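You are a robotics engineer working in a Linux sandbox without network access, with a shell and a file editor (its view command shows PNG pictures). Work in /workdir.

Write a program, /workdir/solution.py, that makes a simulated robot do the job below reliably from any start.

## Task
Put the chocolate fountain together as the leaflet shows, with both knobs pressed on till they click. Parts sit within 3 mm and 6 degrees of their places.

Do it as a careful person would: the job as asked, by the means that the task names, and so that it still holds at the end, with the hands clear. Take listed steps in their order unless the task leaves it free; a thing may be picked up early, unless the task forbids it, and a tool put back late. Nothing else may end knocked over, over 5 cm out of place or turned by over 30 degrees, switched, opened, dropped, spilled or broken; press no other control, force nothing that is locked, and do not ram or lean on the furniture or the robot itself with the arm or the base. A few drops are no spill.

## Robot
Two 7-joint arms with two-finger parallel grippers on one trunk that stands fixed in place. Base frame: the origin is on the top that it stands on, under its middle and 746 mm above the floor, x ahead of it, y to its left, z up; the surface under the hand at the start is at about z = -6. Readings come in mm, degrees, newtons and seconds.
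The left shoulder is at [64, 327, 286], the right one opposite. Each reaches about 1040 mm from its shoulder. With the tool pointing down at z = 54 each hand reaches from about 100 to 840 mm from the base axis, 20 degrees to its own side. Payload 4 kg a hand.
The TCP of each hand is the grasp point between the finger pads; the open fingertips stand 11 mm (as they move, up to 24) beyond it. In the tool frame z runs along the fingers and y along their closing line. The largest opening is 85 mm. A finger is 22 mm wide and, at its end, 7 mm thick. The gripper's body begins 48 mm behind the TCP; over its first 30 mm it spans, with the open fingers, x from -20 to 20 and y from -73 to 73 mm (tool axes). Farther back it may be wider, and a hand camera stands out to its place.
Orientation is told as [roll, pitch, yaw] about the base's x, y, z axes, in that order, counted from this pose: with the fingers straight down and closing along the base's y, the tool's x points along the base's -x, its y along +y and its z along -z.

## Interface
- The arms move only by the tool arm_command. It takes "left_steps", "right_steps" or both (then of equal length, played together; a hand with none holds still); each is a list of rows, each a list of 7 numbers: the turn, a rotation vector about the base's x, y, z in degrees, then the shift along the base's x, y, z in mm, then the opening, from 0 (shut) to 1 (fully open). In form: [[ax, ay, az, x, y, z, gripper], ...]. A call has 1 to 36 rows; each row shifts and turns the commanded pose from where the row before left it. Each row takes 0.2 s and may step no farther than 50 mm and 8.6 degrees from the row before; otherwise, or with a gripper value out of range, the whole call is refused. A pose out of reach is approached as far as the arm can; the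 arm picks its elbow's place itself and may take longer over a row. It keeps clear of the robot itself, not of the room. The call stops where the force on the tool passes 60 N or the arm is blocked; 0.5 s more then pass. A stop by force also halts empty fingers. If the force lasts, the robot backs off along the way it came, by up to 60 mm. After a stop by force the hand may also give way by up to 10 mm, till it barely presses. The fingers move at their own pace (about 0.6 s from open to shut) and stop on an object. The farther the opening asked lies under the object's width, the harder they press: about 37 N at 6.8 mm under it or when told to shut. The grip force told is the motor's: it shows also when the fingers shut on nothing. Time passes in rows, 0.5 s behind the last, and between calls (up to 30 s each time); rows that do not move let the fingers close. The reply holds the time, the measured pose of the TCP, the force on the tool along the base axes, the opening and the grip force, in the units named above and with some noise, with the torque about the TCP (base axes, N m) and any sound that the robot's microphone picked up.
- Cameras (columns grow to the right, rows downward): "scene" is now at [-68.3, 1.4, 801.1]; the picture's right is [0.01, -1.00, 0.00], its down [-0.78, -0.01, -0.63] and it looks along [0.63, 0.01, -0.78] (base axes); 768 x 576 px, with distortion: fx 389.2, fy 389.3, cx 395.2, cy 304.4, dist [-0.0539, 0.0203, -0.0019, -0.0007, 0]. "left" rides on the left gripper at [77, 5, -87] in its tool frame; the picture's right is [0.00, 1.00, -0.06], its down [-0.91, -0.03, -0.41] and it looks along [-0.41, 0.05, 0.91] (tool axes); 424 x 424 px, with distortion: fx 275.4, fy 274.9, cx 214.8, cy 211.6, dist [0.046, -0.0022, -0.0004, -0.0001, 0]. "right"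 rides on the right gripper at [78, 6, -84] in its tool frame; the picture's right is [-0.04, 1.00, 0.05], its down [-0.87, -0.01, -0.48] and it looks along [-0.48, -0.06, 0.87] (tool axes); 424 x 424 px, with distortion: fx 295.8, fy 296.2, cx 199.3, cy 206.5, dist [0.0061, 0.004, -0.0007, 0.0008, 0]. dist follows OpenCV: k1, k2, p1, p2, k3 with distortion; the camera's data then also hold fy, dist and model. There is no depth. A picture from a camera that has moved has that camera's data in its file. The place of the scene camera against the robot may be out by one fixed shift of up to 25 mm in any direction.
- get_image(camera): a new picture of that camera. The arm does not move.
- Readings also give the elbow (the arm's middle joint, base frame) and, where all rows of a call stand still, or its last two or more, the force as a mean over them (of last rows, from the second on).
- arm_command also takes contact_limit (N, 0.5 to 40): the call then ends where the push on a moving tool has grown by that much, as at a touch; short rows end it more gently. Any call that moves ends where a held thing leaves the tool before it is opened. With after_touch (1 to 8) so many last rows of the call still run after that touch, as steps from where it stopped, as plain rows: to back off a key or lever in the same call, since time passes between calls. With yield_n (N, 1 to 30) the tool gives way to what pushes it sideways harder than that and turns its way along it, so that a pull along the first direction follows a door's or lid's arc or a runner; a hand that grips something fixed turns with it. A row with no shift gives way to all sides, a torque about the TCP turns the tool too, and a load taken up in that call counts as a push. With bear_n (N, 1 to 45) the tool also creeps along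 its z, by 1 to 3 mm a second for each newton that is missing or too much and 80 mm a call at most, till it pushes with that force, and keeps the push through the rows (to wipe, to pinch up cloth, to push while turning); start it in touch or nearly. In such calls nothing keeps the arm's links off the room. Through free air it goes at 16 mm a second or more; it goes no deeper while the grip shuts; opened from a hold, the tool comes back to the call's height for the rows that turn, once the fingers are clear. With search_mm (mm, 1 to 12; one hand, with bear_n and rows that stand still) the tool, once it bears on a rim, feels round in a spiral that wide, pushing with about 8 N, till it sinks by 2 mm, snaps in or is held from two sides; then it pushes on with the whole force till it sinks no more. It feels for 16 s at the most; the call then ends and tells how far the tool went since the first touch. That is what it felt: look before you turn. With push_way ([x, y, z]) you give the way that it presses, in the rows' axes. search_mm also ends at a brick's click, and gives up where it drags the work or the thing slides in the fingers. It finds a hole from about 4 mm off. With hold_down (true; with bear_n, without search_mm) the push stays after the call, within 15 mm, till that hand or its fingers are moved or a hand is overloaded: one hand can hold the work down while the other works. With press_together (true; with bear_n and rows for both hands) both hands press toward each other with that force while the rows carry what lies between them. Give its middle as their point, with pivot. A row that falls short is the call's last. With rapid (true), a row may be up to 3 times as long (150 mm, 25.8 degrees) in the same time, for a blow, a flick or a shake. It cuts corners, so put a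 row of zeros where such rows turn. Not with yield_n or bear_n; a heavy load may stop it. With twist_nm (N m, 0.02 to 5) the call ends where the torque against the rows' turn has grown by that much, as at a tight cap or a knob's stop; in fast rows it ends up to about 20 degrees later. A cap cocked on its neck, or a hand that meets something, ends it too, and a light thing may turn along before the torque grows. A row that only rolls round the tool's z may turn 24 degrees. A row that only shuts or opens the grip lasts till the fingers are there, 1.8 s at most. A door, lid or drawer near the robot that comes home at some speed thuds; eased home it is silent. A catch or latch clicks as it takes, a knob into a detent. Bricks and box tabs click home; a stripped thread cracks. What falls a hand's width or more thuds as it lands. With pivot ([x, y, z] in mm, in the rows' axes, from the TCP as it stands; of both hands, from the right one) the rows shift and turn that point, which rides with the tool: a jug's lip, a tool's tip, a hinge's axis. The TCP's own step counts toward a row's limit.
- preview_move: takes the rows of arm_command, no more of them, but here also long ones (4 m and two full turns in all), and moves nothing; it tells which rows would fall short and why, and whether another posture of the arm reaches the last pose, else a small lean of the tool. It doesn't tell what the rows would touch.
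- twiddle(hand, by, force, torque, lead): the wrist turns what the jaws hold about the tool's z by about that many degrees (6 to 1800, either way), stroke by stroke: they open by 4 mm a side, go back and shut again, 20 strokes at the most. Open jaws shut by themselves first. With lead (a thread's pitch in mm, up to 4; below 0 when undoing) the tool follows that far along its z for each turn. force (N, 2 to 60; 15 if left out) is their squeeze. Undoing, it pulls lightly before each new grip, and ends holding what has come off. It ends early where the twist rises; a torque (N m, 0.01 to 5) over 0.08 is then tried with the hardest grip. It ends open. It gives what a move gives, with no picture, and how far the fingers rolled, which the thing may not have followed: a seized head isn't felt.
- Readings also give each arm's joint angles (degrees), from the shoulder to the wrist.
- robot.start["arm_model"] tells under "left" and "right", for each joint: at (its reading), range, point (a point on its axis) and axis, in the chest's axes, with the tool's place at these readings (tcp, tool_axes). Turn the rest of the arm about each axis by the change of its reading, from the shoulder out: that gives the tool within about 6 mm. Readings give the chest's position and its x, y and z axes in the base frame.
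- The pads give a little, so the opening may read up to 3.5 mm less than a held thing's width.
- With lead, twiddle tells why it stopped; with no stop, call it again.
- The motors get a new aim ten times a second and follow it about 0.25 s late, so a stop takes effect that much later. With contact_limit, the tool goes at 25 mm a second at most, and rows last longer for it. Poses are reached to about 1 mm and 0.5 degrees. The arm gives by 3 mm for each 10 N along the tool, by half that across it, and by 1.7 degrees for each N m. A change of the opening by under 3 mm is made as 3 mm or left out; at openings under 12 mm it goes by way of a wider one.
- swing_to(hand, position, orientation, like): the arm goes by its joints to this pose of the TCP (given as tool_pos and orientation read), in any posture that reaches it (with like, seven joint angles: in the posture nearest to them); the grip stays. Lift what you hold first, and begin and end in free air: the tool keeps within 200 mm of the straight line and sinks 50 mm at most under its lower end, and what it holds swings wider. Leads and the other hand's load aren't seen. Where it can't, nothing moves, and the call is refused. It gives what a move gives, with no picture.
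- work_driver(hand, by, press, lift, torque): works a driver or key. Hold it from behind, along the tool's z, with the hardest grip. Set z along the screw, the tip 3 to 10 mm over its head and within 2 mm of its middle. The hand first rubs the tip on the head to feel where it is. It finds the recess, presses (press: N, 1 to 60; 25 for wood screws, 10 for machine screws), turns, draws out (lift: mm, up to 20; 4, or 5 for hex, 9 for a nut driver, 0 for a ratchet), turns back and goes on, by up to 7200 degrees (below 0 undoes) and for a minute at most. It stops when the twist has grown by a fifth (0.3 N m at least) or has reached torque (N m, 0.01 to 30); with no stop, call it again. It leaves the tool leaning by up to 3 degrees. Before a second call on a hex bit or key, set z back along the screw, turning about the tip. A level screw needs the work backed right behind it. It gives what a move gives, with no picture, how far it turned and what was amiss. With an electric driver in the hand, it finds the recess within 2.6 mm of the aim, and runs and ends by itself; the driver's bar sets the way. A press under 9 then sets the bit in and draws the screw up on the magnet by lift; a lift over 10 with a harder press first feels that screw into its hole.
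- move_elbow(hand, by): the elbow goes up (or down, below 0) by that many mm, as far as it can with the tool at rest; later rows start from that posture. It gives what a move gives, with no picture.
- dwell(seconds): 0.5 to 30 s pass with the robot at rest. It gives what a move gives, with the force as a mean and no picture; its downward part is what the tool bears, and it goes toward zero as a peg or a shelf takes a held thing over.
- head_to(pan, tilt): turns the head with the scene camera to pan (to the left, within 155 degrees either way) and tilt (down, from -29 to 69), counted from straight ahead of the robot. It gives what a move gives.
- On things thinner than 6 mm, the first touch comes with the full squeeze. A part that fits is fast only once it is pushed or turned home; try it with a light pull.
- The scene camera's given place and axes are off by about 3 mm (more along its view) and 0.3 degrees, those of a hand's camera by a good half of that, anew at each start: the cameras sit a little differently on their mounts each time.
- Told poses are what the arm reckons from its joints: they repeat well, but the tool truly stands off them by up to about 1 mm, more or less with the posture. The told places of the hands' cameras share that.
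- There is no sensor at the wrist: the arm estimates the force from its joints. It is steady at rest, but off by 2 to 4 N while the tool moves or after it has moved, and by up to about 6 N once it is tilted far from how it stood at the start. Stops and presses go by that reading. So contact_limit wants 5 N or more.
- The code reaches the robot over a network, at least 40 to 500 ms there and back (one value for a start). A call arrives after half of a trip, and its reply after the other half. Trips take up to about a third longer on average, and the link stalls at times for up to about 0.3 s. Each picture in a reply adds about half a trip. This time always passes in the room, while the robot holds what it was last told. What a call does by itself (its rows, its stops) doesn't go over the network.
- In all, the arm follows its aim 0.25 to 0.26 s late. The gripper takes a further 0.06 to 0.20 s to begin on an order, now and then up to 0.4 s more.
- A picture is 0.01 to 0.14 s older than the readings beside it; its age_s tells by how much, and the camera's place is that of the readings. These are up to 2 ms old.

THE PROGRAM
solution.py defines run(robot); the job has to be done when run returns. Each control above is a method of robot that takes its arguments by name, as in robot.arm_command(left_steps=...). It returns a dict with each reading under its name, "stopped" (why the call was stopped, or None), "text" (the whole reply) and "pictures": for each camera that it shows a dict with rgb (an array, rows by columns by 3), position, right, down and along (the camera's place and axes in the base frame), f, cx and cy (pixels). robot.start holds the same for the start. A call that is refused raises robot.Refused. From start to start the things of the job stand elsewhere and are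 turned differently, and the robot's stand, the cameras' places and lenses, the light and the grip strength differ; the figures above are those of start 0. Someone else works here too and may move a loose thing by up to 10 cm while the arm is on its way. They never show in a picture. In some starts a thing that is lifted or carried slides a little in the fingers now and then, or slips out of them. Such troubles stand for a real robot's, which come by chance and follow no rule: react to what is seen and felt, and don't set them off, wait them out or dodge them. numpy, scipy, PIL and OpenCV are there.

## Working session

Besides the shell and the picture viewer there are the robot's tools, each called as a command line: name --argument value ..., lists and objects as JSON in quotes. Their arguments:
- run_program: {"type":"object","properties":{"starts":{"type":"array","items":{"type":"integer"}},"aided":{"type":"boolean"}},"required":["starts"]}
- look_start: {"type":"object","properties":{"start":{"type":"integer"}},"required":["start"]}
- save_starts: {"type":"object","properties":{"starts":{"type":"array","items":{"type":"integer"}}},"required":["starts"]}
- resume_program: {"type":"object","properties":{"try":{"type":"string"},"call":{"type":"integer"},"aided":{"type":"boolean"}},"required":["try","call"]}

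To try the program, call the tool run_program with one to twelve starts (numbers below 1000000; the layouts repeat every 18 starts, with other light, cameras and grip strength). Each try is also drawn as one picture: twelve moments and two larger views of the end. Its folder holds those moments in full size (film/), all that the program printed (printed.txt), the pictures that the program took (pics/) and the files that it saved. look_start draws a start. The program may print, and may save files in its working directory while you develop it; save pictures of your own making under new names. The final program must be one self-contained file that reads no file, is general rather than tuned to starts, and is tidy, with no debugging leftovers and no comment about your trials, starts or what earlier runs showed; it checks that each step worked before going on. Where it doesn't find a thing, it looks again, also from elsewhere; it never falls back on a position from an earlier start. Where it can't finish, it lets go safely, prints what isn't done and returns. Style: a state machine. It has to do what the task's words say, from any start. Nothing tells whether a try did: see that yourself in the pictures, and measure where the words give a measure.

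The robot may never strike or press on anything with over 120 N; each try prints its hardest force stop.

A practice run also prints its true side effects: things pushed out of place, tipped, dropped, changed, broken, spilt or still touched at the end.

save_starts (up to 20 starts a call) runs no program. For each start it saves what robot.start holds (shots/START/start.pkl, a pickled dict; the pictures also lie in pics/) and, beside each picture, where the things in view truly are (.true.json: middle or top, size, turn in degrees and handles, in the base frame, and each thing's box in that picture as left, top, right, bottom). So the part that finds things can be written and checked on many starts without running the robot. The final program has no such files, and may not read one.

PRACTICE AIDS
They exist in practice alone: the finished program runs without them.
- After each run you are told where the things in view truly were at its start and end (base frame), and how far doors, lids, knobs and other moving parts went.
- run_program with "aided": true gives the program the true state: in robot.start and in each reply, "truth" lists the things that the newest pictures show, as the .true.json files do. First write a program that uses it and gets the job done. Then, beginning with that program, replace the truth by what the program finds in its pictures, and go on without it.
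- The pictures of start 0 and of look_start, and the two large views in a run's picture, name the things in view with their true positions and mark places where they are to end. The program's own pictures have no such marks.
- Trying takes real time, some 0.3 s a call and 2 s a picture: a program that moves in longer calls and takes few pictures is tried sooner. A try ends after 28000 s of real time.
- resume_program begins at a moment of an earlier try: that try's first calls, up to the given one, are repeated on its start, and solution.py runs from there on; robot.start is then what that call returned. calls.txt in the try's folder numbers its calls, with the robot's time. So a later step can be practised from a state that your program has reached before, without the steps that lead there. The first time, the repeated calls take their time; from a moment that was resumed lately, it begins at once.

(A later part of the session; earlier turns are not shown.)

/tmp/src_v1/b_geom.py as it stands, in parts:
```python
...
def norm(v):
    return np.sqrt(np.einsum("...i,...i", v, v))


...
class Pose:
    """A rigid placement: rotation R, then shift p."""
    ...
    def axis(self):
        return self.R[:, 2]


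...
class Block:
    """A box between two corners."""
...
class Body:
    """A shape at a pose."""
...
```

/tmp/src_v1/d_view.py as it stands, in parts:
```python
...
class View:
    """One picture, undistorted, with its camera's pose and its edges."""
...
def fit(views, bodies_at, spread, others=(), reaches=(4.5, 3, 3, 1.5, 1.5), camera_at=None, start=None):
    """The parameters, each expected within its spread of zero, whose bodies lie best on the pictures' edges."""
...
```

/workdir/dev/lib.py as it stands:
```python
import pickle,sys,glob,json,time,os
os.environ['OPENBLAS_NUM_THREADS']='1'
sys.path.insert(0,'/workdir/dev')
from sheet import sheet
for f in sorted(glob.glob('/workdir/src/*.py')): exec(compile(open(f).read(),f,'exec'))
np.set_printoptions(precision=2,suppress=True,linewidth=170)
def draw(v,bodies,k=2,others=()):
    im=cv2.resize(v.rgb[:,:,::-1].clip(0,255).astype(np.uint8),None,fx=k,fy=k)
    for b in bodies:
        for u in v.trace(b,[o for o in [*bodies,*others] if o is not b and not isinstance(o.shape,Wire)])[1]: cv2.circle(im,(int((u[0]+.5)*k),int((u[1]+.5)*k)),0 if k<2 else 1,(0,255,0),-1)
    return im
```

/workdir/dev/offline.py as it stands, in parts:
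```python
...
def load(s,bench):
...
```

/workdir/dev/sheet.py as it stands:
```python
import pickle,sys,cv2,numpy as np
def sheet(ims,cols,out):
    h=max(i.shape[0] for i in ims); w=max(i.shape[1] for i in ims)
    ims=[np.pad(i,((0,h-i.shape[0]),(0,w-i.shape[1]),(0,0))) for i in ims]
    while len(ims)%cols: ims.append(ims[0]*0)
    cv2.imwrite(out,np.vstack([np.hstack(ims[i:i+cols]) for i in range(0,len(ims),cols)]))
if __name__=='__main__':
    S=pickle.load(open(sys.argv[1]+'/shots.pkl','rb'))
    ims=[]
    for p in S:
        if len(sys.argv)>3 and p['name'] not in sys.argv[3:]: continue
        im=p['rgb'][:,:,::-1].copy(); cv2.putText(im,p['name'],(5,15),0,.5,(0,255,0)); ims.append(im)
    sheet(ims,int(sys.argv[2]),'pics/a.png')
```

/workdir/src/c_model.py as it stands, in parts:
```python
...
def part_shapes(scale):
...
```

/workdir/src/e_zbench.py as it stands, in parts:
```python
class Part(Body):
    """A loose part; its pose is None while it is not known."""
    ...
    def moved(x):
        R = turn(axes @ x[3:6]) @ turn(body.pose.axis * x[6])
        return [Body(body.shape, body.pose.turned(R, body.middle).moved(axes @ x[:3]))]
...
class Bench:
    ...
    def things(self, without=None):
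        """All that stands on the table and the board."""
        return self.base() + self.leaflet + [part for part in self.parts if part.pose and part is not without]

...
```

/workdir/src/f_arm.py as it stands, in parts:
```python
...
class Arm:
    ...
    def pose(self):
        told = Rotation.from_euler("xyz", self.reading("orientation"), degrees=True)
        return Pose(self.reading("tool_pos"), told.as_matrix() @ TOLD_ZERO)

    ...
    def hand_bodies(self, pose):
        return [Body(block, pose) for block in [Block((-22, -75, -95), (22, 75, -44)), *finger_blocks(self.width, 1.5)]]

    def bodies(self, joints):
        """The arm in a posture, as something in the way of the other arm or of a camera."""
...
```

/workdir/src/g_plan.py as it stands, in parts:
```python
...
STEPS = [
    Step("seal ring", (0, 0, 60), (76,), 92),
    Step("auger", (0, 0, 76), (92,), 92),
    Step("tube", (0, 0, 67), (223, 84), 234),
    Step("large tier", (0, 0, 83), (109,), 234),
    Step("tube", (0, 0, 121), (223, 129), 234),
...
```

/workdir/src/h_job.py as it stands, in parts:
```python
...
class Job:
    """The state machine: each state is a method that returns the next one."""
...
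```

```bash
cd /workdir; grep -v '^q' runs/012_start43/log.txt | cut -c1-170; python3 dev/rec.py 012_start43 truth 70 auger | head -40
```

```text
[49] SURVEY [526.22  -1.53  10.22] 97.80 cpu 46.11 lost []
[49] == plan seal ring left [693. 352.  13.] tilt 0 az 20 cost 0.13 0.61 cpu 0.20 clock 137.90
[51] look 0.77 [-0.45 -0.4  -0.07] 0.00
[54] look 0.73 [-0.13  0.01  0.  ] 0.00
[56] look 0.69 [ 0.07 -0.19  0.  ] 0.00
[58] grasp 44.99 36.40 0.1
[60] held ring 1.00 0.75
[60] carry [526.22  -1.53  68.9 ] 0.24
[63] held ring 1.00 -0.50
[63] align [-0.2   0.17 -0.66] 44.33
[66] held ring 1.00 0.50
[66] align [-0.06  0.63 -0.51] 20.88
[74] release 2.18 [-0.9  1.8  0. ]
[78] over seal ring 1 [0.69 0.7  0.32] [0.91 1.71 1.36] 1.35
[78] == plan auger left [487. 217.  88.] tilt 0 az 7 cost 0.19 0.96 cpu 0.25 clock 220.10
[80] look 0.46 [ 0.23 -0.14 -0.07] 0.00
[83] look 0.45 [-0.12 -0.12 -0.  ] 0.00
[85] look 0.39 [-0.31 -0.19  0.  ] 0.00
[87] grasp 20.15 20.40 32.4
[89] held [0.46 0.36 0.48 0.44 0.33] [-36.39   0.71 -10.81] [  0.14 -37.16  -0.13]
[89] carry [526.22  -1.53  84.55] 1.09
[93] held [0.41 0.27 0.21 0.29 0.37] [ 0.21  0.28 -0.33] [-0.33 -0.14 -0.25]
[93] align [-0.42  0.24 -0.09] 29.45
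[96] held [0.44 0.11 0.26 0.4  0.37] [ 0.14  0.3  -0.42] [-0.2  -0.01 -0.15]
[96] align [-0.15  0.13 -0.04] 20.72
[101] release -8.48 [ 1.   1.9 -0.7]
[105] over auger 1 [0.15 0.16 0.15 0.15 0.11 0.12 0.11 0.09 0.13 0.13 0.1  0.11] [-5.77 -0.13  0.06] 3.02
[119] over auger 6 [0.09 0.1  0.08 0.09 0.08 0.08 0.09 0.08 0.07 0.07 0.07 0.07] [ 2.26  3.49 -0.21] 2.26
[119] SEARCH [526.22  -1.53  10.22] 97.80 cpu 70.49 lost []
[119] SETBACK in choose there is no way to take the auger
[163] over auger 15 [0.08 0.09 0.09 0.08 0.08 0.08 0.09 0.09 0.09 0.09 0.09 0.09] [-1.3  -0.8   9.74] 0.52
[163] SEARCH [526.22  -1.53  10.22] 97.80 cpu 294.51 lost ['auger']
[218] over auger 15 [0.07 0.07 0.07 0.08 0.08 0.08 0.07 0.07 0.07 0.07 0.07 0.08] [-0.33 -0.95 -0.3 ] 0.26
[218] SEARCH [526.22  -1.53  10.22] 97.80 cpu 321.60 lost ['auger']
[264] over auger 15 [0.07 0.08 0.07 0.08 0.09 0.08 0.07 0.08 0.07 0.08 0.07 0.08] [-1.53 -2.41  7.38] 1.71
[264] SEARCH [526.22  -1.53  10.22] 97.80 cpu 355.87 lost ['auger']
[322] over auger 15 [0.08 0.07 0.08 0.08 0.08 0.07 0.08 0.08 0.08 0.09 0.08 0.08] [ 0.55 -3.19  7.14] 1.76
[322] SEARCH [526.22  -1.53  10.22] 97.80 cpu 351.62 lost ['auger']
[322] REPORT ['auger', 'tube', 'large tier', 'tube', 'medium tier', 'tube', 'small tier', 'crown', 'heat knob', 'motor knob'] 938.10
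88 auger [487.0, 217.0, 133.0] 0 [56.0, 210.0] 
90 auger [486.0, 217.0, 188.0] 0 [110.0, 265.0] 
91 auger [556.0, -21.0, 260.0] 37 [190.0, 330.0] 
92 auger [556.0, -20.0, 205.0] 37 [135.0, 274.0] 
95 auger [556.0, -21.0, 195.0] 37 [126.0, 265.0] 
96 auger [557.0, -21.0, 196.0] 37 [126.0, 265.0] 
97 auger [557.0, -20.0, 196.0] 37 [126.0, 265.0] 
98 auger [557.0, -21.0, 187.0] 37 [117.0, 256.0] 
100 auger [557.0, -21.0, 177.0] 37 [108.0, 247.0] 
101 auger [557.0, -20.0, 166.0] 37 [97.0, 236.0] 
102 auger [512.0, -19.0, 91.0] 90 [76.0, 105.0] 
```

```bash
cd /workdir && grep -v '^q' runs/012_start54/log.txt | grep '==\|SETB\|SEARCH\|over\|HEARD\|STOP\|REF\|touch\|press' | cut -c1-150 | head -120
```

```text
[53] == plan seal ring left [382. 368.  10.] tilt 20 az 120 cost 0.43 2.29 cpu 0.41 clock 144.80
[83] over seal ring 1 [0.66 0.   0.  ] [-0.27 -0.16 -1.31] 1.21
[83] == plan auger left [397. 222.  84.] tilt 0 az 203 cost 0.22 1.09 cpu 0.28 clock 225.50
[106] touch -1.47 -8 [ 0.9 -1.6  3.1]
[110] over auger 1 [0.34 0.32 0.27 0.29 0.34 0.32 0.27 0.29 0.23 0.24 0.25 0.24] [ 0.13 -0.46 -0.57] 0.26
[110] == plan tube left [562. 248.  37.] tilt 60 az 260 cost 0.37 3.62 cpu 5.82 clock 277.00
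[140] touch -0.31 -8 [-0.5 -1.   1.9]
[144] over tube 1 [0.47 0.47 0.44] [-0.46 -0.72  0.61] 0.19
[144] == plan large tier right [ 469. -183.   26.] tilt 52 az 130 cost 0.57 4.39 cpu 1.91 clock 339.30
[168] touch 0.89 -8 [-2.  -2.7  3.6]
[172] over large tier 1 [0.62 0.62 0.54] [ 0.01  0.23 -0.15] 0.32
[172] == plan tube left [621. 152.  37.] tilt 45 az 250 cost 0.32 2.92 cpu 2.04 clock 400.70
[198] touch -3.06 -8 [ 0.9 -0.6  2.1]
[202] over tube 1 [0.54 0.54 0.52] [-0.66 -0.75  0.75] 0.41
[202] == plan medium tier right [ 645. -342.   26.] tilt 45 az 90 cost 0.32 3.10 cpu 1.05 clock 461.00
[225] touch 1.36 -8 [ 0.  -1.7  4.6]
[229] over medium tier 1 [0.53 0.52 0.53] [-0.33  0.72 -0.  ] 0.14
[229] == plan tube left [709. 239.  13.] tilt 90 az 1 cost 0.26 6.44 cpu 0.68 clock 516.30
[258] touch 0.96 -8 [ 1.5 -0.5  3.2]
[262] over tube 1 [0.55 0.55 0.23] [-0.17 -0.36  0.27] 0.63
[262] == plan small tier right [ 668. -207.   26.] tilt 0 az 20 cost 0.13 0.84 cpu 0.30 clock 578.20
[285] touch 0.40 -8 [-0.8 -2.5  2.8]
[289] over small tier 1 [0.6  0.6  0.49] [-0.39  0.02  0.34] 0.64
[289] == plan crown right [ 445. -362.   20.] tilt 0 az 0 cost 0.19 1.51 cpu 0.41 clock 628.30
[312] touch 0.60 -8 [ 0.4 -1.4  4.6]
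[316] over crown 1 [0.63 0.63 0.  ] [-0.19 -0.01  0.04] 0.33
[316] == plan heat knob right [649. -20.  16.] tilt 0 az -10 cost 0.51 1.15 cpu 1.11 clock 671.70
[341] touch 2.08 -8 [-1.2  0.4  4.1]
[345] over heat knob 1 [0.65 0.65 0.66] [1.13 2.04 4.13] 2.09
[345] == plan heat knob left [471. 140.  60.] tilt 0 az 240 cost 0.19 0.61 cpu 0.33 clock 717.70
[369] touch 1.05 -8 [ 0.8 -2.3  3.2]
[373] over heat knob 1 [0.52 0.52 0.54] [-1.05 -1.36  4.45] 0.87
[373] == plan heat knob left [469. 136.  60.] tilt 0 az 60 cost 0.18 0.54 cpu 0.51 clock 764.20
[393] touch 9.44 5.74 [ 1.9 -2.5  2.5]
[397] touch 8.23 5.74 [ 1.3 -1.   3.1]
[403] touch 9.19 5.74 [ 1.9 -1.3  2. ]
[407] touch 9.51 5.74 [ 3.  -2.7  1.7]
[414] touch 2.35 -8 [-0.4  0.1  1.4]
[418] over heat knob 1 [0.66 0.66 0.66] [0.63 2.07 3.75] 1.83
[418] == plan heat knob left [471. 140.  60.] tilt 0 az 80 cost 0.19 0.60 cpu 0.39 clock 836.80
[436] touch 11.89 5.74 [ 1.5 -2.   2.8]
[440] touch 11.81 5.74 [ 1.  -1.1  2.8]
[444] touch 9.36 5.74 [ 1.1 -1.9  2.2]
[448] touch 9.35 5.74 [ 1.7 -1.   3.1]
[455] touch 2.59 -8 [ 0.7 -2.5  2.8]
[459] over heat knob 1 [0.65 0.65 0.65] [-0.81  2.37  3.88] 2.63
[459] == plan heat knob left [469. 140.  60.] tilt 0 az 100 cost 0.19 0.62 cpu 0.40 clock 897.00
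[466] SETBACK in grasp the heat knob is not where it was
[483] over heat knob 6 [0.61 0.61 0.56] [-0.25  0.45  1.58] 1.21
[483] SEARCH [512.58   4.93   7.29] 97.45 cpu 2.84 lost []
[488] press 14 [ 0.91 -0.2  -0.52] [ 0.1  1.9 14. ]
[489] press 19 [ 0.91 -0.2  -0.62] [-1.8  2.7 20.1]
[490] press 24 [ 1.11 -0.1  -0.82] [-2.8  3.3 24. ]
[491]    HEARD snap
[491] press 29 [ 0.61 -0.1  -1.72] [-5.3  0.8 29.2]
[495] over heat knob 1 [0.6  0.6  0.59] [0.51 0.03 0.79] 0.91
[495] == plan motor knob left [473. 352.  16.] tilt 0 az 60 cost 0.18 0.76 cpu 0.48 clock 979.80
[517] touch 3.11 -8 [1.8 0.  2.1]
[522] touch 2.32 -8 [0.9 0.  3.1]
[526] over motor knob 1 [0.58 0.59 0.61] [1.95 1.37 5.52] 0.78
[526] == plan motor knob left [530. 145.  61.] tilt 0 az 50 cost 0.17 0.50 cpu 0.41 clock 1025.70
[544] touch 12.76 5.74 [ 1.6 -4.1  4.6]
[551] touch 12.49 5.74 [ 1.3 -2.3  1.5]
[558] touch 12.74 5.74 [ 0.4 -3.2  2.8]
[565] touch 12.59 5.74 [ 2.6 -1.7  2.1]
[572] touch 10.87 5.74 [ 1.3 -2.5  2.1]
[576] touch 12.36 5.74 [ 0.9 -1.2  1.3]
[576] SETBACK in retry the motor knob does not go down
[584] touch 12.23 5.74 [0.7 0.3 2. ]
[591] touch 12.63 5.74 [ 1.2 -2.2  0.8]
[598] touch 11.68 5.74 [-0.2 -3.3  3.2]
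[602] touch 12.34 5.74 [ 0.  -1.6  1.7]
[609] touch 6.15 5.74 [ 3.  -0.9 -0.8]
[613] touch 12.48 5.74 [ 1.3 -1.3  1.2]
[613] SETBACK in retry the motor knob does not go down
[621] touch 12.94 5.74 [-0.4  0.2  2.3]
[628] touch 12.23 5.74 [ 1.7 -2.   0.5]
[635] touch 11.81 5.74 [ 1.6 -3.8  1.7]
[639] touch 9.93 5.74 [ 1.6 -0.9  2.1]
[643] touch 9.76 5.74 [ 0.5 -1.3  2.8]
[647] touch 11.15 5.74 [ 0.7 -0.2  1.9]
[647] SETBACK in retry the motor knob does not go down
[655] touch 2.14 -8 [-0.5 -2.3  3.3]
[658] SETBACK in release the motor knob had to be set aside
[660] == plan motor knob right [ 531. -189.   18.] tilt 0 az 30 cost 0.16 1.01 cpu 0.77 clock 1209.80
[683] touch 11.76 5.74 [-0.1 -0.1  3.5]
[690] touch 11.84 5.74 [-0.1 -0.1  4.9]
[697] touch 11.65 5.74 [-0.3 -0.9  4.1]
[701] touch 12.82 5.74 [-0.9 -0.7  3.7]
[711] touch 3.31 -8 [-0.4  1.3  4.5]
[715] touch 12.36 5.74 [-1.1  0.9  3.8]
[715] SETBACK in retry the motor knob does not go down
[723] touch 12.66 5.74 [-1.6 -0.3  3.2]
[730] touch 13.00 5.74 [-0.9 -0.1  3.2]
[737] touch 12.99 5.74 [-2.7 -1.   4.1]
[744] touch 11.08 5.74 [0.1 0.8 3.5]
[751] touch 4.27 -8 [-1.1 -0.4  4.3]
[754] touch 10.44 10.44 [0.3 0.6 1.4]
[754] SETBACK in retry the motor knob does not go down
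[765] touch 1.22 -8 [-0.2  0.1  4.3]
[769] over motor knob 1 [0.6 0.6 0.6] [-1.74  1.74  4.13] 1.10
[769] == plan motor knob left [527. 145.  60.] tilt 0 az -50 cost 0.16 0.48 cpu 0.65 clock 1364.30
[793] touch 2.58 -8 [ 2.6 -3.4  4.7]
[797] over motor knob 1 [0.6  0.61 0.61] [ 1.47 -1.28  5.55] 0.07
[797] == plan motor knob left [530. 142.  62.] tilt 0 az -50 cost 0.16 0.47 cpu 0.58 clock 1409.20
[819] touch 1.66 -8 [ 1.7 -1.8  3.8]
[823] over motor knob 1 [0.57 0.57 0.58] [ 1.38 -1.05  4.5 ] 0.35
[823] == plan motor knob left [530. 143.  60.] tilt 0 az -50 cost 0.16 0.47 cpu 0.66 clock 1445.90
[842] touch 6.00 5.74 [ 1.4 -4.2  2.2]
[849] touch 1.40 -8 [ 0.9 -1.7  2.2]
[853] over motor knob 1 [0.58 0.58 0.59] [ 1.41 -1.23  4.39] 0.49
[853] == plan motor knob left [530. 142.  60.] tilt 0 az -50 cost 0.16 0.46 cpu 0.57 clock 1487.70
[875] touch 2.14 -8 [ 2.  -2.2  3. ]
[879] over motor knob 1 [0.58 0.58 0.6 ] [ 1.3  -1.35  4.48] 0.51
[879] == plan motor knob left [529. 142.  60.] tilt 0 az -50 cost 0.16 0.48 cpu 0.54 clock 1523.30
[901] touch 2.26 -8 [ 0.4 -3.7  2. ]
[905] over motor knob 1 [0.58 0.58 0.59] [ 0.96 -1.06  4.63] 0.39
[905] == plan motor knob left [529. 143.  61.] tilt 0 az -50 cost 0.16 0.47 cpu 0.54 clock 1559.00
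[927] touch 1.71 -8 [ 2.  -1.6  1.7]
[931] over motor knob 1 [0.6  0.6  0.61] [ 0.93 -1.35  4.57] 0.43
```

```bash
cd /workdir && cat > dev/replay.py <<'E'
exec(open('/workdir/dev/lib.py').read())
VERB=[False]
def log(*a,quiet=False):
    if VERB[0]: print('   ',*[round(x,2) if isinstance(x,float) else x for x in a])
NAMES={'tube':'tower tube','large tier':'large fountain tier','medium tier':'medium fountain tier','small tier':'small fountain tier','crown':'fountain crown'}
P=lambda t: None if t is None else Pose(*t)
class Run:
    def __init__(s,name):
        s.name=name; s.start,s.R=pickle.load(open(f'/workdir/runs/{name}/rec.pkl','rb')); s.S=pickle.load(open(f'/workdir/runs/{name}/snap.pkl','rb'))
        s.job=Job(type('R',(),{'start':s.start})); s.shapes=None
    def readings(s,i):
        for k,a,r in s.R[max(0,i-6):i]:
            if isinstance(r,dict): s.job.link.readings.update(r)
    def at(s,i):
        j=s.job; b=j.bench; S=s.S[i]; s.readings(i)
        b.fountain,b.scale,b.board_tints=P(S['fountain']),S['scale'],S['tints']; b.mounts.update({k:P(v) for k,v in S['mounts'].items()})
        b.leaflet=[Body(Block(l,h),P(p)) for l,h,p in S['leaflet']]
        if S['parts']: s.shapes=s.shapes or part_shapes(b.scale)
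        b.parts=[]
        for k,p,se in S['parts']:
            q=Part(k,s.shapes[k]); q.pose,q.seated=P(p),se; b.parts.append(q)
        j.arm=j.arms[S['arm']=='right']; j.part=None if S['part'] is None else b.parts[S['part']]; j.todo=STEPS[len(STEPS)-S['todo']:]; j.shift=S['shift']; j.unseen=[]
        for a in j.arms: a.load=None; a.aim=a.pose
        if S['load']: j.arm.load=Body(j.part.shape,P(S['load']))
        return j
    def view(s,i):
        j=s.job; s.readings(i); (n,p),=s.R[i-1][2]['pictures'].items(); p=dict(p,rgb=cv2.imdecode(p['rgb'],1))
        return View(p,n,j.bench.mounts,[b for a in j.arms for b in (a.hand_bodies(a.pose) if a.name==n else a.bodies(a.joints))])
    def truth(s,i,kind,near):
        T=[t for k,a,r in s.R[max(0,i-2):i][::-1] if isinstance(r,dict) for t in r.get('truth') or [] if t['name']==NAMES.get(kind,kind)]
        return min(T,key=lambda t:round(norm(np.array(t['centre'])-near)/30),default=None)
    def pics(s,*states): return [i for i,S in s.S.items() if S['state'] in states]
E
cat > dev/events.py <<'E'
import sys,pickle,glob,numpy as np
from scipy.spatial.transform import Rotation
np.set_printoptions(precision=0,suppress=True)
for d in sorted(sum([glob.glob('/workdir/runs/'+a) for a in sys.argv[1:]],[])):
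    try: start,R=pickle.load(open(d+'/rec.pkl','rb'))
    except Exception: continue
    print(d[14:])
    known=[dict(t) for t in start.get('truth',[])]; st=dict(start); inhand={}
    for i,(k,a,r) in enumerate(R,1):
        if not isinstance(r,dict): continue
        st.update(r); T=r.get('truth') or []
        pairs=sorted([(np.linalg.norm(np.subtract(t['centre'],q['centre'])),n,m) for n,t in enumerate(T) for m,q in enumerate(known) if q['name']==t['name']])
        un,um=set(),set()
        for dist,n,m in pairs:
            if n in un or m in um: continue
            if dist>30 and 'tube' in T[n]['name']:
                if sum('tube' in q['name'] for q in known)<3 and not known[m].get('h'): continue
                if not known[m].get('h') and any(q.get('h') and x not in um and 'tube' in q['name'] for x,q in enumerate(known)): continue
            un.add(n); um.add(m); t,q=T[n],known[m]; c=np.array(t['centre']); loc=None
            for h in('left','right'):
                Rm=Rotation.from_euler('xyz',st[h+'_orientation'],degrees=True).as_matrix()@np.diag([-1,1,-1]); l=(c-st[h+'_tool_pos'])@Rm
                if abs(l[1])<5 and np.linalg.norm(l)<(110 if 'auger' in t['name'] else 50) and st[h+'_gripper_width']<56 and (st[h+'_finger_force']>8 or 'ring' in t['name'] and st[h+'_gripper_width']<43) and (q.get('h') or dist>3): loc=(h,l)
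            if q.get('h') and loc:
                if np.linalg.norm(loc[1]-q['h'][1])>2.2: print('  ',i,k[:5],st['clock'],'SLIDE',t['name'],loc[1]-q['h'][1],'tilt',t.get('tilt'),'z',c[2]); q['h']=loc
            elif q.get('h'):
                if dist>6: print('  ',i,k[:5],st['clock'],'DROP',t['name'],q['centre'],'->',c,'tilt',t.get('tilt'),'held for %.1f'%(st['clock']-q['t']),r.get('heard'),(r.get('stopped') or '')[:70])
                q['h']=None
            elif loc: q['h']=loc; q['t']=st['clock']
            elif dist>4: print('  ',i,k[:5],st['clock'],'MOVED',t['name'],q['centre'],'->',c,'tilt',t.get('tilt'),'tcp',min((np.array(st[h+'_tool_pos'])-q['centre'] for h in('left','right')),key=np.linalg.norm))
            q['centre']=t['centre']
        known+=[dict(t) for n,t in enumerate(T) if n not in un]
E
python3 dev/events.py '012*' 010_start4 | head -40
cat > /tmp/s1.py <<'E'
exec(open('/workdir/dev/replay.py').read())
for name in ('012_start54','012_start43'):
    r=Run(name)
    for i in r.pics('grasp'):
        if i>520: break
        j=r.at(i); v=r.view(i); p=j.part; b=j.bench
        if p.pose.p[2]>b.fountain.p[2]+5 or p.pose.axis[2]<.9: continue
        cam=v.camera
        x=fit([v],lambda x:[Body(p.shape,p.pose.moved([x[0],x[1],0]))],(2,2,0.05),b.things(p),camera_at=lambda v,x:cam.moved(x[2]*(p.middle-cam.p)))
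        t=r.truth(i,p.kind,p.middle)
        print(i,p.kind,'size %.3f'%x[2],p.middle+[x[0],x[1],0]-t['centre'],np.array(t.get('size',0))/b.scale)
E
python3 /tmp/s1.py
```

```text
010_start4
   61 arm_c 167.6 MOVED seal ring [553.0, 387.0, 12.0] -> [553. 386.  50.] tilt None tcp [ 0.  0. 66.]
   62 swing 169.1 MOVED seal ring [553.0, 386.0, 50.0] -> [554. 387.  99.] tilt None tcp [ 0.  3. 78.]
   63 swing 171.8 MOVED seal ring [554.0, 387.0, 99.0] -> [589. -26. 157.] tilt None tcp [  36. -412.   87.]
   64 swing 173.2 MOVED seal ring [589.0, -26.0, 157.0] -> [589. -25. 108.] tilt None tcp [  1.   2. -21.]
   66 arm_c 175.3 MOVED seal ring [589.0, -25.0, 108.0] -> [588. -26.  85.] tilt None tcp [ 0. -0.  1.]
   71 arm_c 181.3 MOVED seal ring [590.0, -26.0, 82.0] -> [590. -26.  77.] tilt None tcp [-0.  1. 20.]
   72 arm_c 182.7 MOVED seal ring [590.0, -26.0, 77.0] -> [589. -25.  72.] tilt None tcp [-1.  0. 17.]
   76 arm_c 188.4 MOVED seal ring [590.0, -29.0, 74.0] -> [591. -22.  72.] tilt None tcp [ 0.  3. 89.]
   144 arm_c 295.3 SLIDE tower tube [1. 2. 1.] tilt 1 z 254.0
   436 arm_c 766.8 SLIDE motor knob [ 2.  1. -0.] tilt 1 z 71.0
012_start43
   69 arm_c 206.3 SLIDE seal ring [-0. -0.  2.] tilt None z 88.0
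   102 arm_c 262.8 DROP auger [557.0, -20.0, 166.0] -> [512. -19.  91.] tilt 90 held for 24.4 None 
012_start54
   74 arm_c 213.1 SLIDE seal ring [-3.  0. 17.] tilt None z 69.0
   76 arm_c 216.0 SLIDE seal ring [ 2. -0. -5.] tilt None z 69.0
   78 arm_c 218.7 SLIDE seal ring [ 2. -0. -9.] tilt None z 69.0
   252 arm_c 564.5 SLIDE tower tube [-1. -2.  1.] tilt 2 z 220.0
   1487 arm_c 2382.8 MOVED large fountain tier [512.0, 5.0, 107.0] -> [513.  -2. 113.] tilt 10 tcp [ 15. 138.  -5.]
   1487 arm_c 2382.8 MOVED chocolate fountain base [509.0, 41.0, 52.0] -> [509.  43.  63.] tilt 7 tcp [ 18. 102.  50.]
   1487 arm_c 2382.8 MOVED medium fountain tier [512.0, 5.0, 159.0] -> [513. -10. 165.] tilt 10 tcp [ 15. 138. -57.]
   1487 arm_c 2382.8 MOVED heat knob [470.0, 138.0, 56.0] -> [469. 138.  78.] tilt 7 tcp [57.  5. 46.]
   1487 arm_c 2382.8 MOVED tower tube [513.0, 4.0, 208.0] -> [513. -19. 213.] tilt 10 tcp [  14.  139. -106.]
   1487 arm_c 2382.8 MOVED small fountain tier [512.0, 5.0, 212.0] -> [512. -20. 217.] tilt 10 tcp [  15.  138. -110.]
   1487 arm_c 2382.8 MOVED fountain crown [512.0, 5.0, 244.0] -> [512. -26. 248.] tilt 10 tcp [  15.  138. -142.]
   1492 arm_c 2387.6 MOVED chocolate fountain base [509.0, 43.0, 64.0] -> [510.  45.  60.] tilt 5 tcp [ 19. 104.  31.]
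   1492 arm_c 2387.6 MOVED large fountain tier [513.0, -3.0, 113.0] -> [514.   2. 111.] tilt 7 tcp [ 15. 150. -18.]
   1492 arm_c 2387.6 MOVED heat knob [469.0, 138.0, 78.0] -> [470. 140.  71.] tilt 5 tcp [59.  9. 17.]
   1492 arm_c 2387.6 MOVED medium fountain tier [512.0, -13.0, 165.0] -> [513.  -3. 163.] tilt 7 tcp [ 16. 160. -70.]
   1492 arm_c 2387.6 MOVED tower tube [512.0, -23.0, 213.0] -> [513. -10. 211.] tilt 7 tcp [  16.  170. -118.]
   1492 arm_c 2387.6 MOVED small fountain tier [511.0, -24.0, 216.0] -> [513. -11. 215.] tilt 7 tcp [  17.  171. -121.]
   1492 arm_c 2387.6 MOVED fountain crown [510.0, -31.0, 247.0] -> [512. -15. 247.] tilt 7 tcp [  18.  178. -152.]
   1495 arm_c 2392.3 MOVED chocolate fountain base [510.0, 45.0, 60.0] -> [510.  47.  56.] tilt 2 tcp [ 18. 105.  27.]
   1495 arm_c 2392.3 MOVED large fountain tier [514.0, 2.0, 111.0] -> [513.   7. 109.] tilt 3 tcp [ 14. 148. -24.]
   1495 arm_c 2392.3 MOVED medium fountain tier [513.0, -4.0, 163.0] -> [513.   5. 161.] tilt 3 tcp [ 15. 154. -76.]
   1495 arm_c 2392.3 MOVED heat knob [470.0, 140.0, 72.0] -> [470. 143.  63.] tilt 2 tcp [58. 10. 15.]
   1495 arm_c 2392.3 MOVED tower tube [514.0, -11.0, 212.0] -> [513.   2. 210.] tilt 3 tcp [  14.  161. -125.]
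   1495 arm_c 2392.3 MOVED small fountain tier [513.0, -12.0, 215.0] -> [513.   2. 214.] tilt 3 tcp [  15.  162. -128.]
   1495 arm_c 2392.3 MOVED fountain crown [513.0, -16.0, 247.0] -> [513.  -1. 245.] tilt 3 tcp [  15.  166. -160.]
55 seal ring size 0.008 [-0.67  0.28 -0.56] 0.0
58 seal ring size 0.008 [-0.62  0.06 -0.55] 0.0
60 seal ring size 0.012 [-0.68 -0.12 -0.55] 0.0
86 auger size -0.020 [-1.16  0.17  0.26] [ 20.52  20.52 158.03]
89 auger size -0.007 [-1.9   0.18  0.27] [ 20.52  20.52 158.03]
91 auger size -0.010 [-2.48  0.05  0.27] [ 20.52  20.52 158.03]
114 tube size 0.001 [-0.36 -0.   -0.52] [41.05 41.05 61.57]
117 tube size 0.004 [-0.43  0.21 -0.51] [41.05 41.05 61.57]
119 tube size 0.011 [-0.36  0.01 -0.51] [41.05 41.05 61.57]
147 large tier size 0.001 [ 0.75  0.23 -0.21] [136.48 136.48  37.97]
150 large tier size 0.003 [ 0.49  0.3  -0.2 ] [136.48 136.48  37.97]
152 large tier size 0.006 [ 0.58  0.11 -0.2 ] [136.48 136.48  37.97]
175 tube size 0.003 [-0.55 -0.26 -0.52] [41.05 41.05 61.57]
178 tube size 0.010 [-0.75 -0.15 -0.51] [41.05 41.05 61.57]
180 tube size 0.011 [-0.79 -0.31 -0.51] [41.05 41.05 61.57]
205 medium tier size 0.002 [ 0.51  0.32 -0.21] [107.75 107.75  37.97]
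208 medium tier size 0.005 [ 0.6   0.43 -0.2 ] [107.75 107.75  37.97]
210 medium tier size 0.007 [ 0.39  0.44 -0.2 ] [107.75 107.75  37.97]
265 small tier size 0.005 [-0.29  0.04 -0.21] [80.04 80.04 37.97]
268 small tier size 0.004 [-0.37  0.06 -0.2 ] [80.04 80.04 37.97]
270 small tier size 0.007 [-0.13 -0.11 -0.2 ] [80.04 80.04 37.97]
292 crown size 0.007 [-0.39  0.3   0.23] [54.39 54.39 26.68]
295 crown size 0.008 [-0.35  0.29  0.25] [54.39 54.39 26.68]
297 crown size 0.009 [-0.6   0.2   0.25] [54.39 54.39 26.68]
320 heat knob size 0.006 [-0.31 -0.01 -0.  ] [26.68 26.68 18.47]
323 heat knob size 0.005 [-0.18 -0.25  0.01] [26.68 26.68 18.47]
325 heat knob size 0.007 [-0.4  -0.17  0.01] [26.68 26.68 18.47]
497 motor knob size 0.018 [-0.98  0.86  0.01] [26.68 26.68 18.47]
500 motor knob size 0.013 [-1.16  1.01  0.01] [26.68 26.68 18.47]
502 motor knob size 0.011 [-0.84  1.1   0.01] [26.68 26.68 18.47]
51 seal ring size 0.004 [-0.09 -0.12 -0.53] 0.0
54 seal ring size 0.009 [-0.3  -0.14 -0.6 ] 0.0
56 seal ring size 0.013 [-0.32 -0.35 -0.6 ] 0.0
80 auger size -0.010 [-0.34  0.01 -0.45] [ 21.47  21.47 158.49]
83 auger size -0.011 [-0.05  0.02 -0.52] [ 21.47  21.47 158.49]
85 auger size -0.013 [ 0.44 -0.13 -0.52] [ 21.47  21.47 158.49]Traceback (most recent call last):
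  File "/workdir/dev/events.py", line 26, in <module>
    if dist>6: print('  ',i,k[:5],st['clock'],'DROP',t['name'],q['centre'],'->',c,'tilt',t.get('tilt'),'held for %.1f'%(st['clock']-q['t']),r.get('heard'),(r.get('stopped') or '')[:70])
               ~~~~~^^^^^^^^^^^^^^^^^^^^^^^^^^^^^^^^^^^^^^^^^^^^^^^^^^^^^^^^^^^^^^^^^^^^^^^^^^^^^^^^^^^^^^^^^^^^^^^^^^^^^^^^^^^^^^^^^^^^^^^^^^^^^^^^^^^^^^^^^^^^^^^^^^^^^^^^^^^^^^^^^^^^^
BrokenPipeError: [Errno 32] Broken pipe
```

```bash
cd /workdir && cat > /tmp/s2.py <<'E'
exec(open('/workdir/dev/replay.py').read())
r=Run('012_start54'); ims=[]
print([(i,S['state']) for i,S in r.S.items() if 84<i<145])
for i in (86,91,95,102,110,127):
    if i not in r.S: i=min(r.S,key=lambda k:abs(k-i))
    j=r.at(i); v=r.view(i); p=[q for q in j.bench.parts if q.kind=='auger'][0]
    body=p if p.pose else j.arm.held
    a=draw(v,[],2)[200:848,274:574]; b=draw(v,[body],2)[200:848,274:574]
    ims+=[a,b]
sheet(ims,6,'/workdir/pics/a.png')
E
python3 /tmp/s2.py
```

```text
[(86, 'grasp'), (89, 'grasp'), (91, 'grasp'), (95, 'inspect'), (98, 'align'), (101, 'align'), (110, 'verify'), (114, 'grasp'), (117, 'grasp'), (119, 'grasp'), (123, 'inspect'), (127, 'align'), (130, 'align'), (135, 'align'), (144, 'verify')]
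```

View /workdir/pics/a.png

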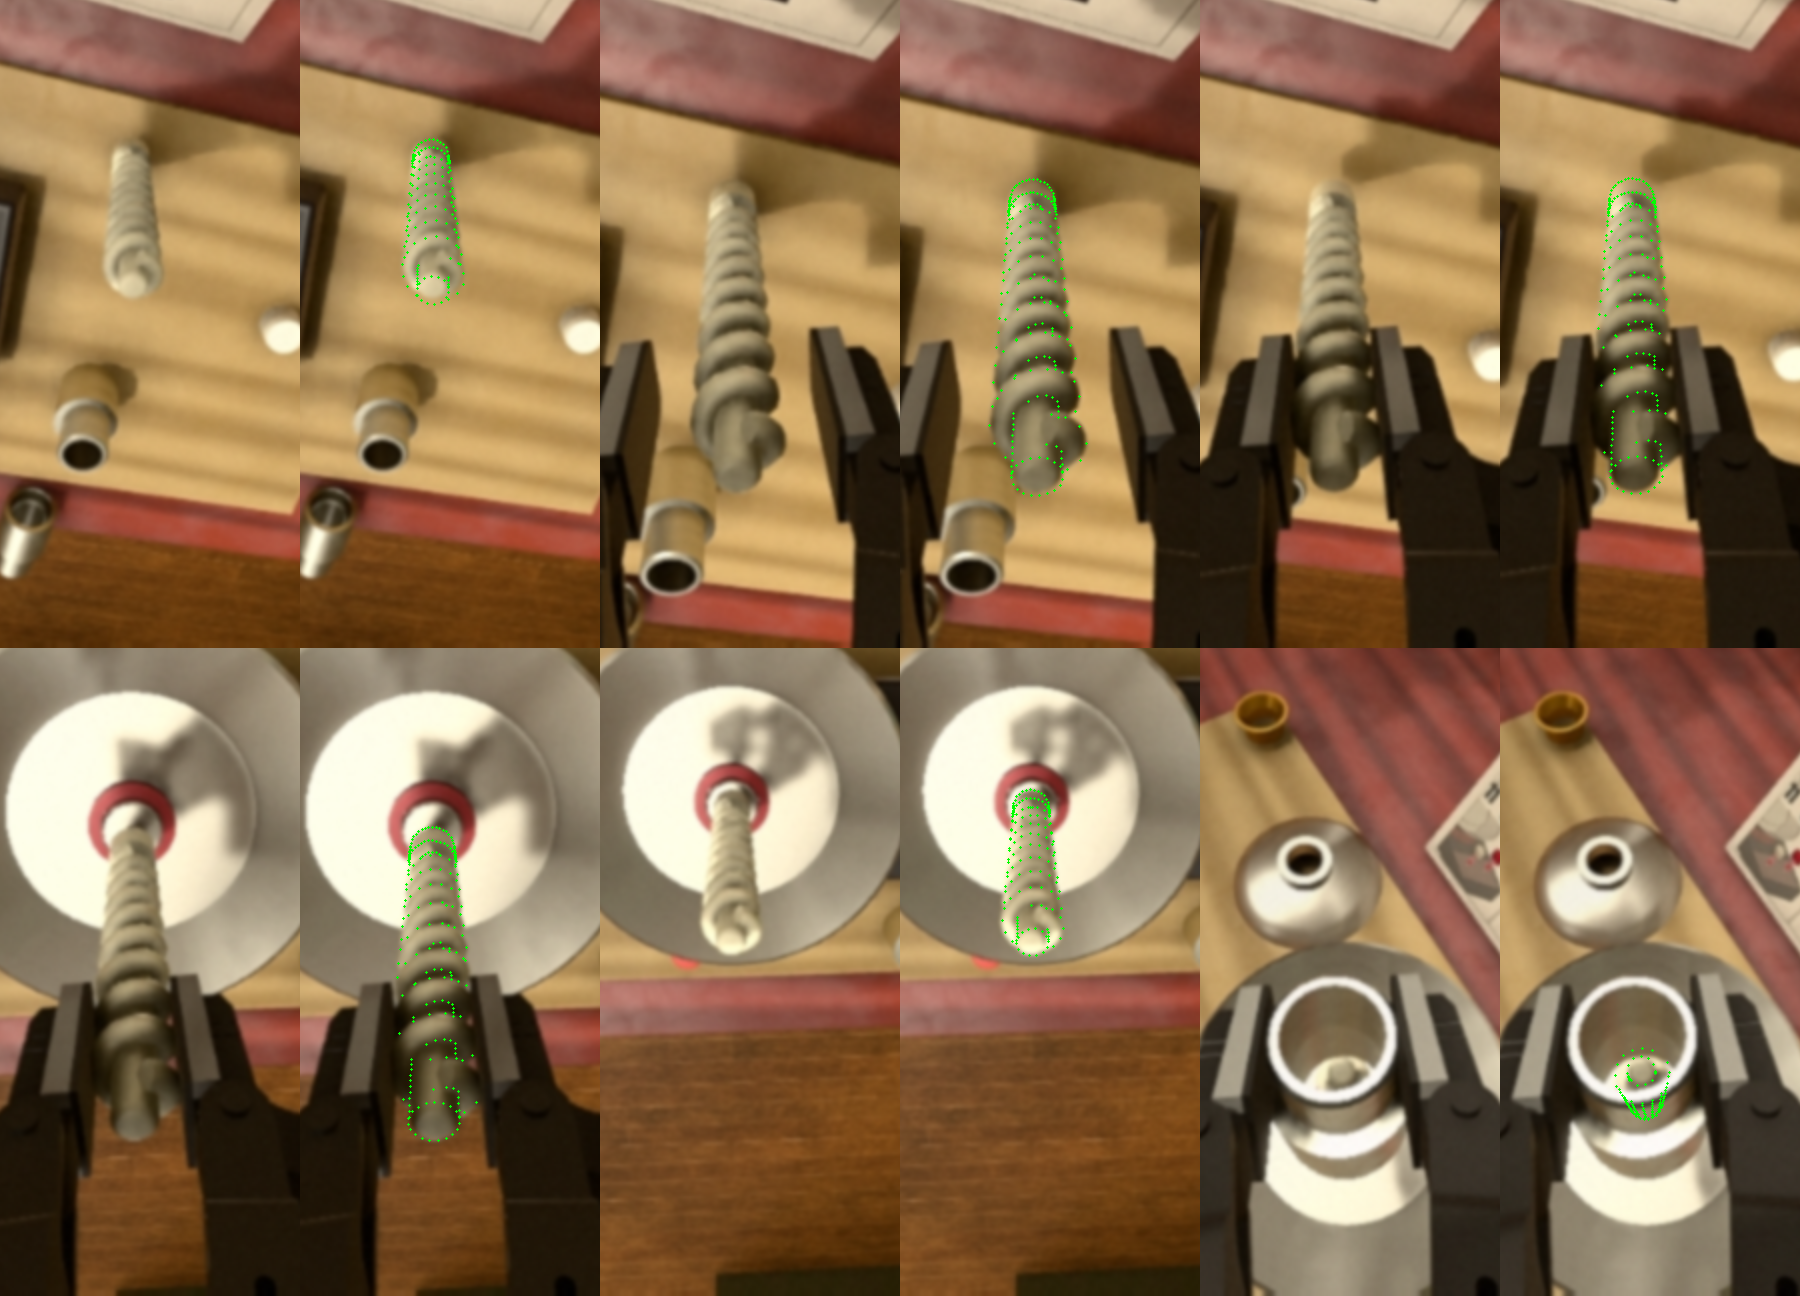

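```bash
cd /workdir && ls -l --time-style=full-iso solution.py runs/012_*/{log.txt,calls.txt} runs/010_start4/{solution.py,log.txt} | cut -c30-; for d in runs/012_start54 runs/012_start43 runs/010_start4 runs/011_start0 runs/011_start14 runs/011_start9; do ls -ltr --time-style=full-iso $d/pics | awk 'NR==2{print $7,$9} END{print $7,$9}'; done; grep '^q' runs/012_start43/log.txt | tail -n +12 | head -8; python3 dev/events.py 012_start54 | grep -v 'tier\|base\|crown\|tube\|heat' | tail
```

```text
6 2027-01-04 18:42:15.320550393 +0000 runs/010_start4/log.txt
2 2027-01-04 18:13:19.098759522 +0000 runs/010_start4/solution.py
1 1970-01-01 00:00:00.000000000 +0000 runs/012_start43/calls.txt
7 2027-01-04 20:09:53.693521211 +0000 runs/012_start43/log.txt
7 1970-01-01 00:00:00.000000000 +0000 runs/012_start54/calls.txt
8 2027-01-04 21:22:23.210706046 +0000 runs/012_start54/log.txt
9 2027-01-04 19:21:03.825305921 +0000 solution.py
00:00:00.000000000 997_left.png
00:00:00.000000000 000_left.json
00:00:00.000000000 370_scene.png
00:00:00.000000000 000_left.json
00:00:00.000000000 495_left.png
00:00:00.000000000 000_left.json
00:00:00.000000000 118_right.png
00:00:00.000000000 000_left.json
00:00:00.000000000 076_right.png
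00:00:00.000000000 000_left.json
00:00:00.000000000 113_left.png
00:00:00.000000000 000_left.json
q[119] locate auger upright_poses 0.27 None None
q[119] locate auger fallen_poses 0.27 None None
q[119] locate auger propped_poses 0.29 [509.67 -17.44  90.89] 95.43
q[163] locate auger upright_poses 0.27 None None
q[163] locate auger fallen_poses 0.27 None None
q[163] locate auger propped_poses 0.27 None None
q[218] locate auger upright_poses 0.27 None None
q[218] locate auger fallen_poses 0.27 None None
   74 arm_c 213.1 SLIDE seal ring [-3.  0. 17.] tilt None z 69.0
   76 arm_c 216.0 SLIDE seal ring [ 2. -0. -5.] tilt None z 69.0
   78 arm_c 218.7 SLIDE seal ring [ 2. -0. -9.] tilt None z 69.0
   1498 arm_c 2397.2 SLIDE motor knob [-0. -0.  2.] tilt 0 z 56.0
   1530 swing 2463.9 DROP motor knob [528.0, 149.0, 98.0] -> [521. 160.  56.] tilt 0 held for 4.4 None stopped (left hand): the held thing left the tool; the commanded pose 
   1540 get_i 2482.8 MOVED seal ring [514.0, 6.0, 69.0] -> [513.  22.  69.] tilt None tcp [-74. 458.  66.]
   1595 get_i 2589.7 MOVED seal ring [513.0, 22.0, 69.0] -> [516.  13.  69.] tilt None tcp [-41. 406.  58.]
   1618 get_i 2628.1 SLIDE motor knob [-0. -1.  4.] tilt 8 z 82.0
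   1620 arm_c 2631.4 DROP motor knob [529.0, 149.0, 82.0] -> [528. 156.  56.] tilt 0 held for 9.7 None stopped in row 3 (left hand): the force on the tool changed by as much
   1665 get_i 2723.2 MOVED seal ring [516.0, 13.0, 69.0] -> [514.  19.  69.] tilt None tcp [-116. -453.  321.]
```

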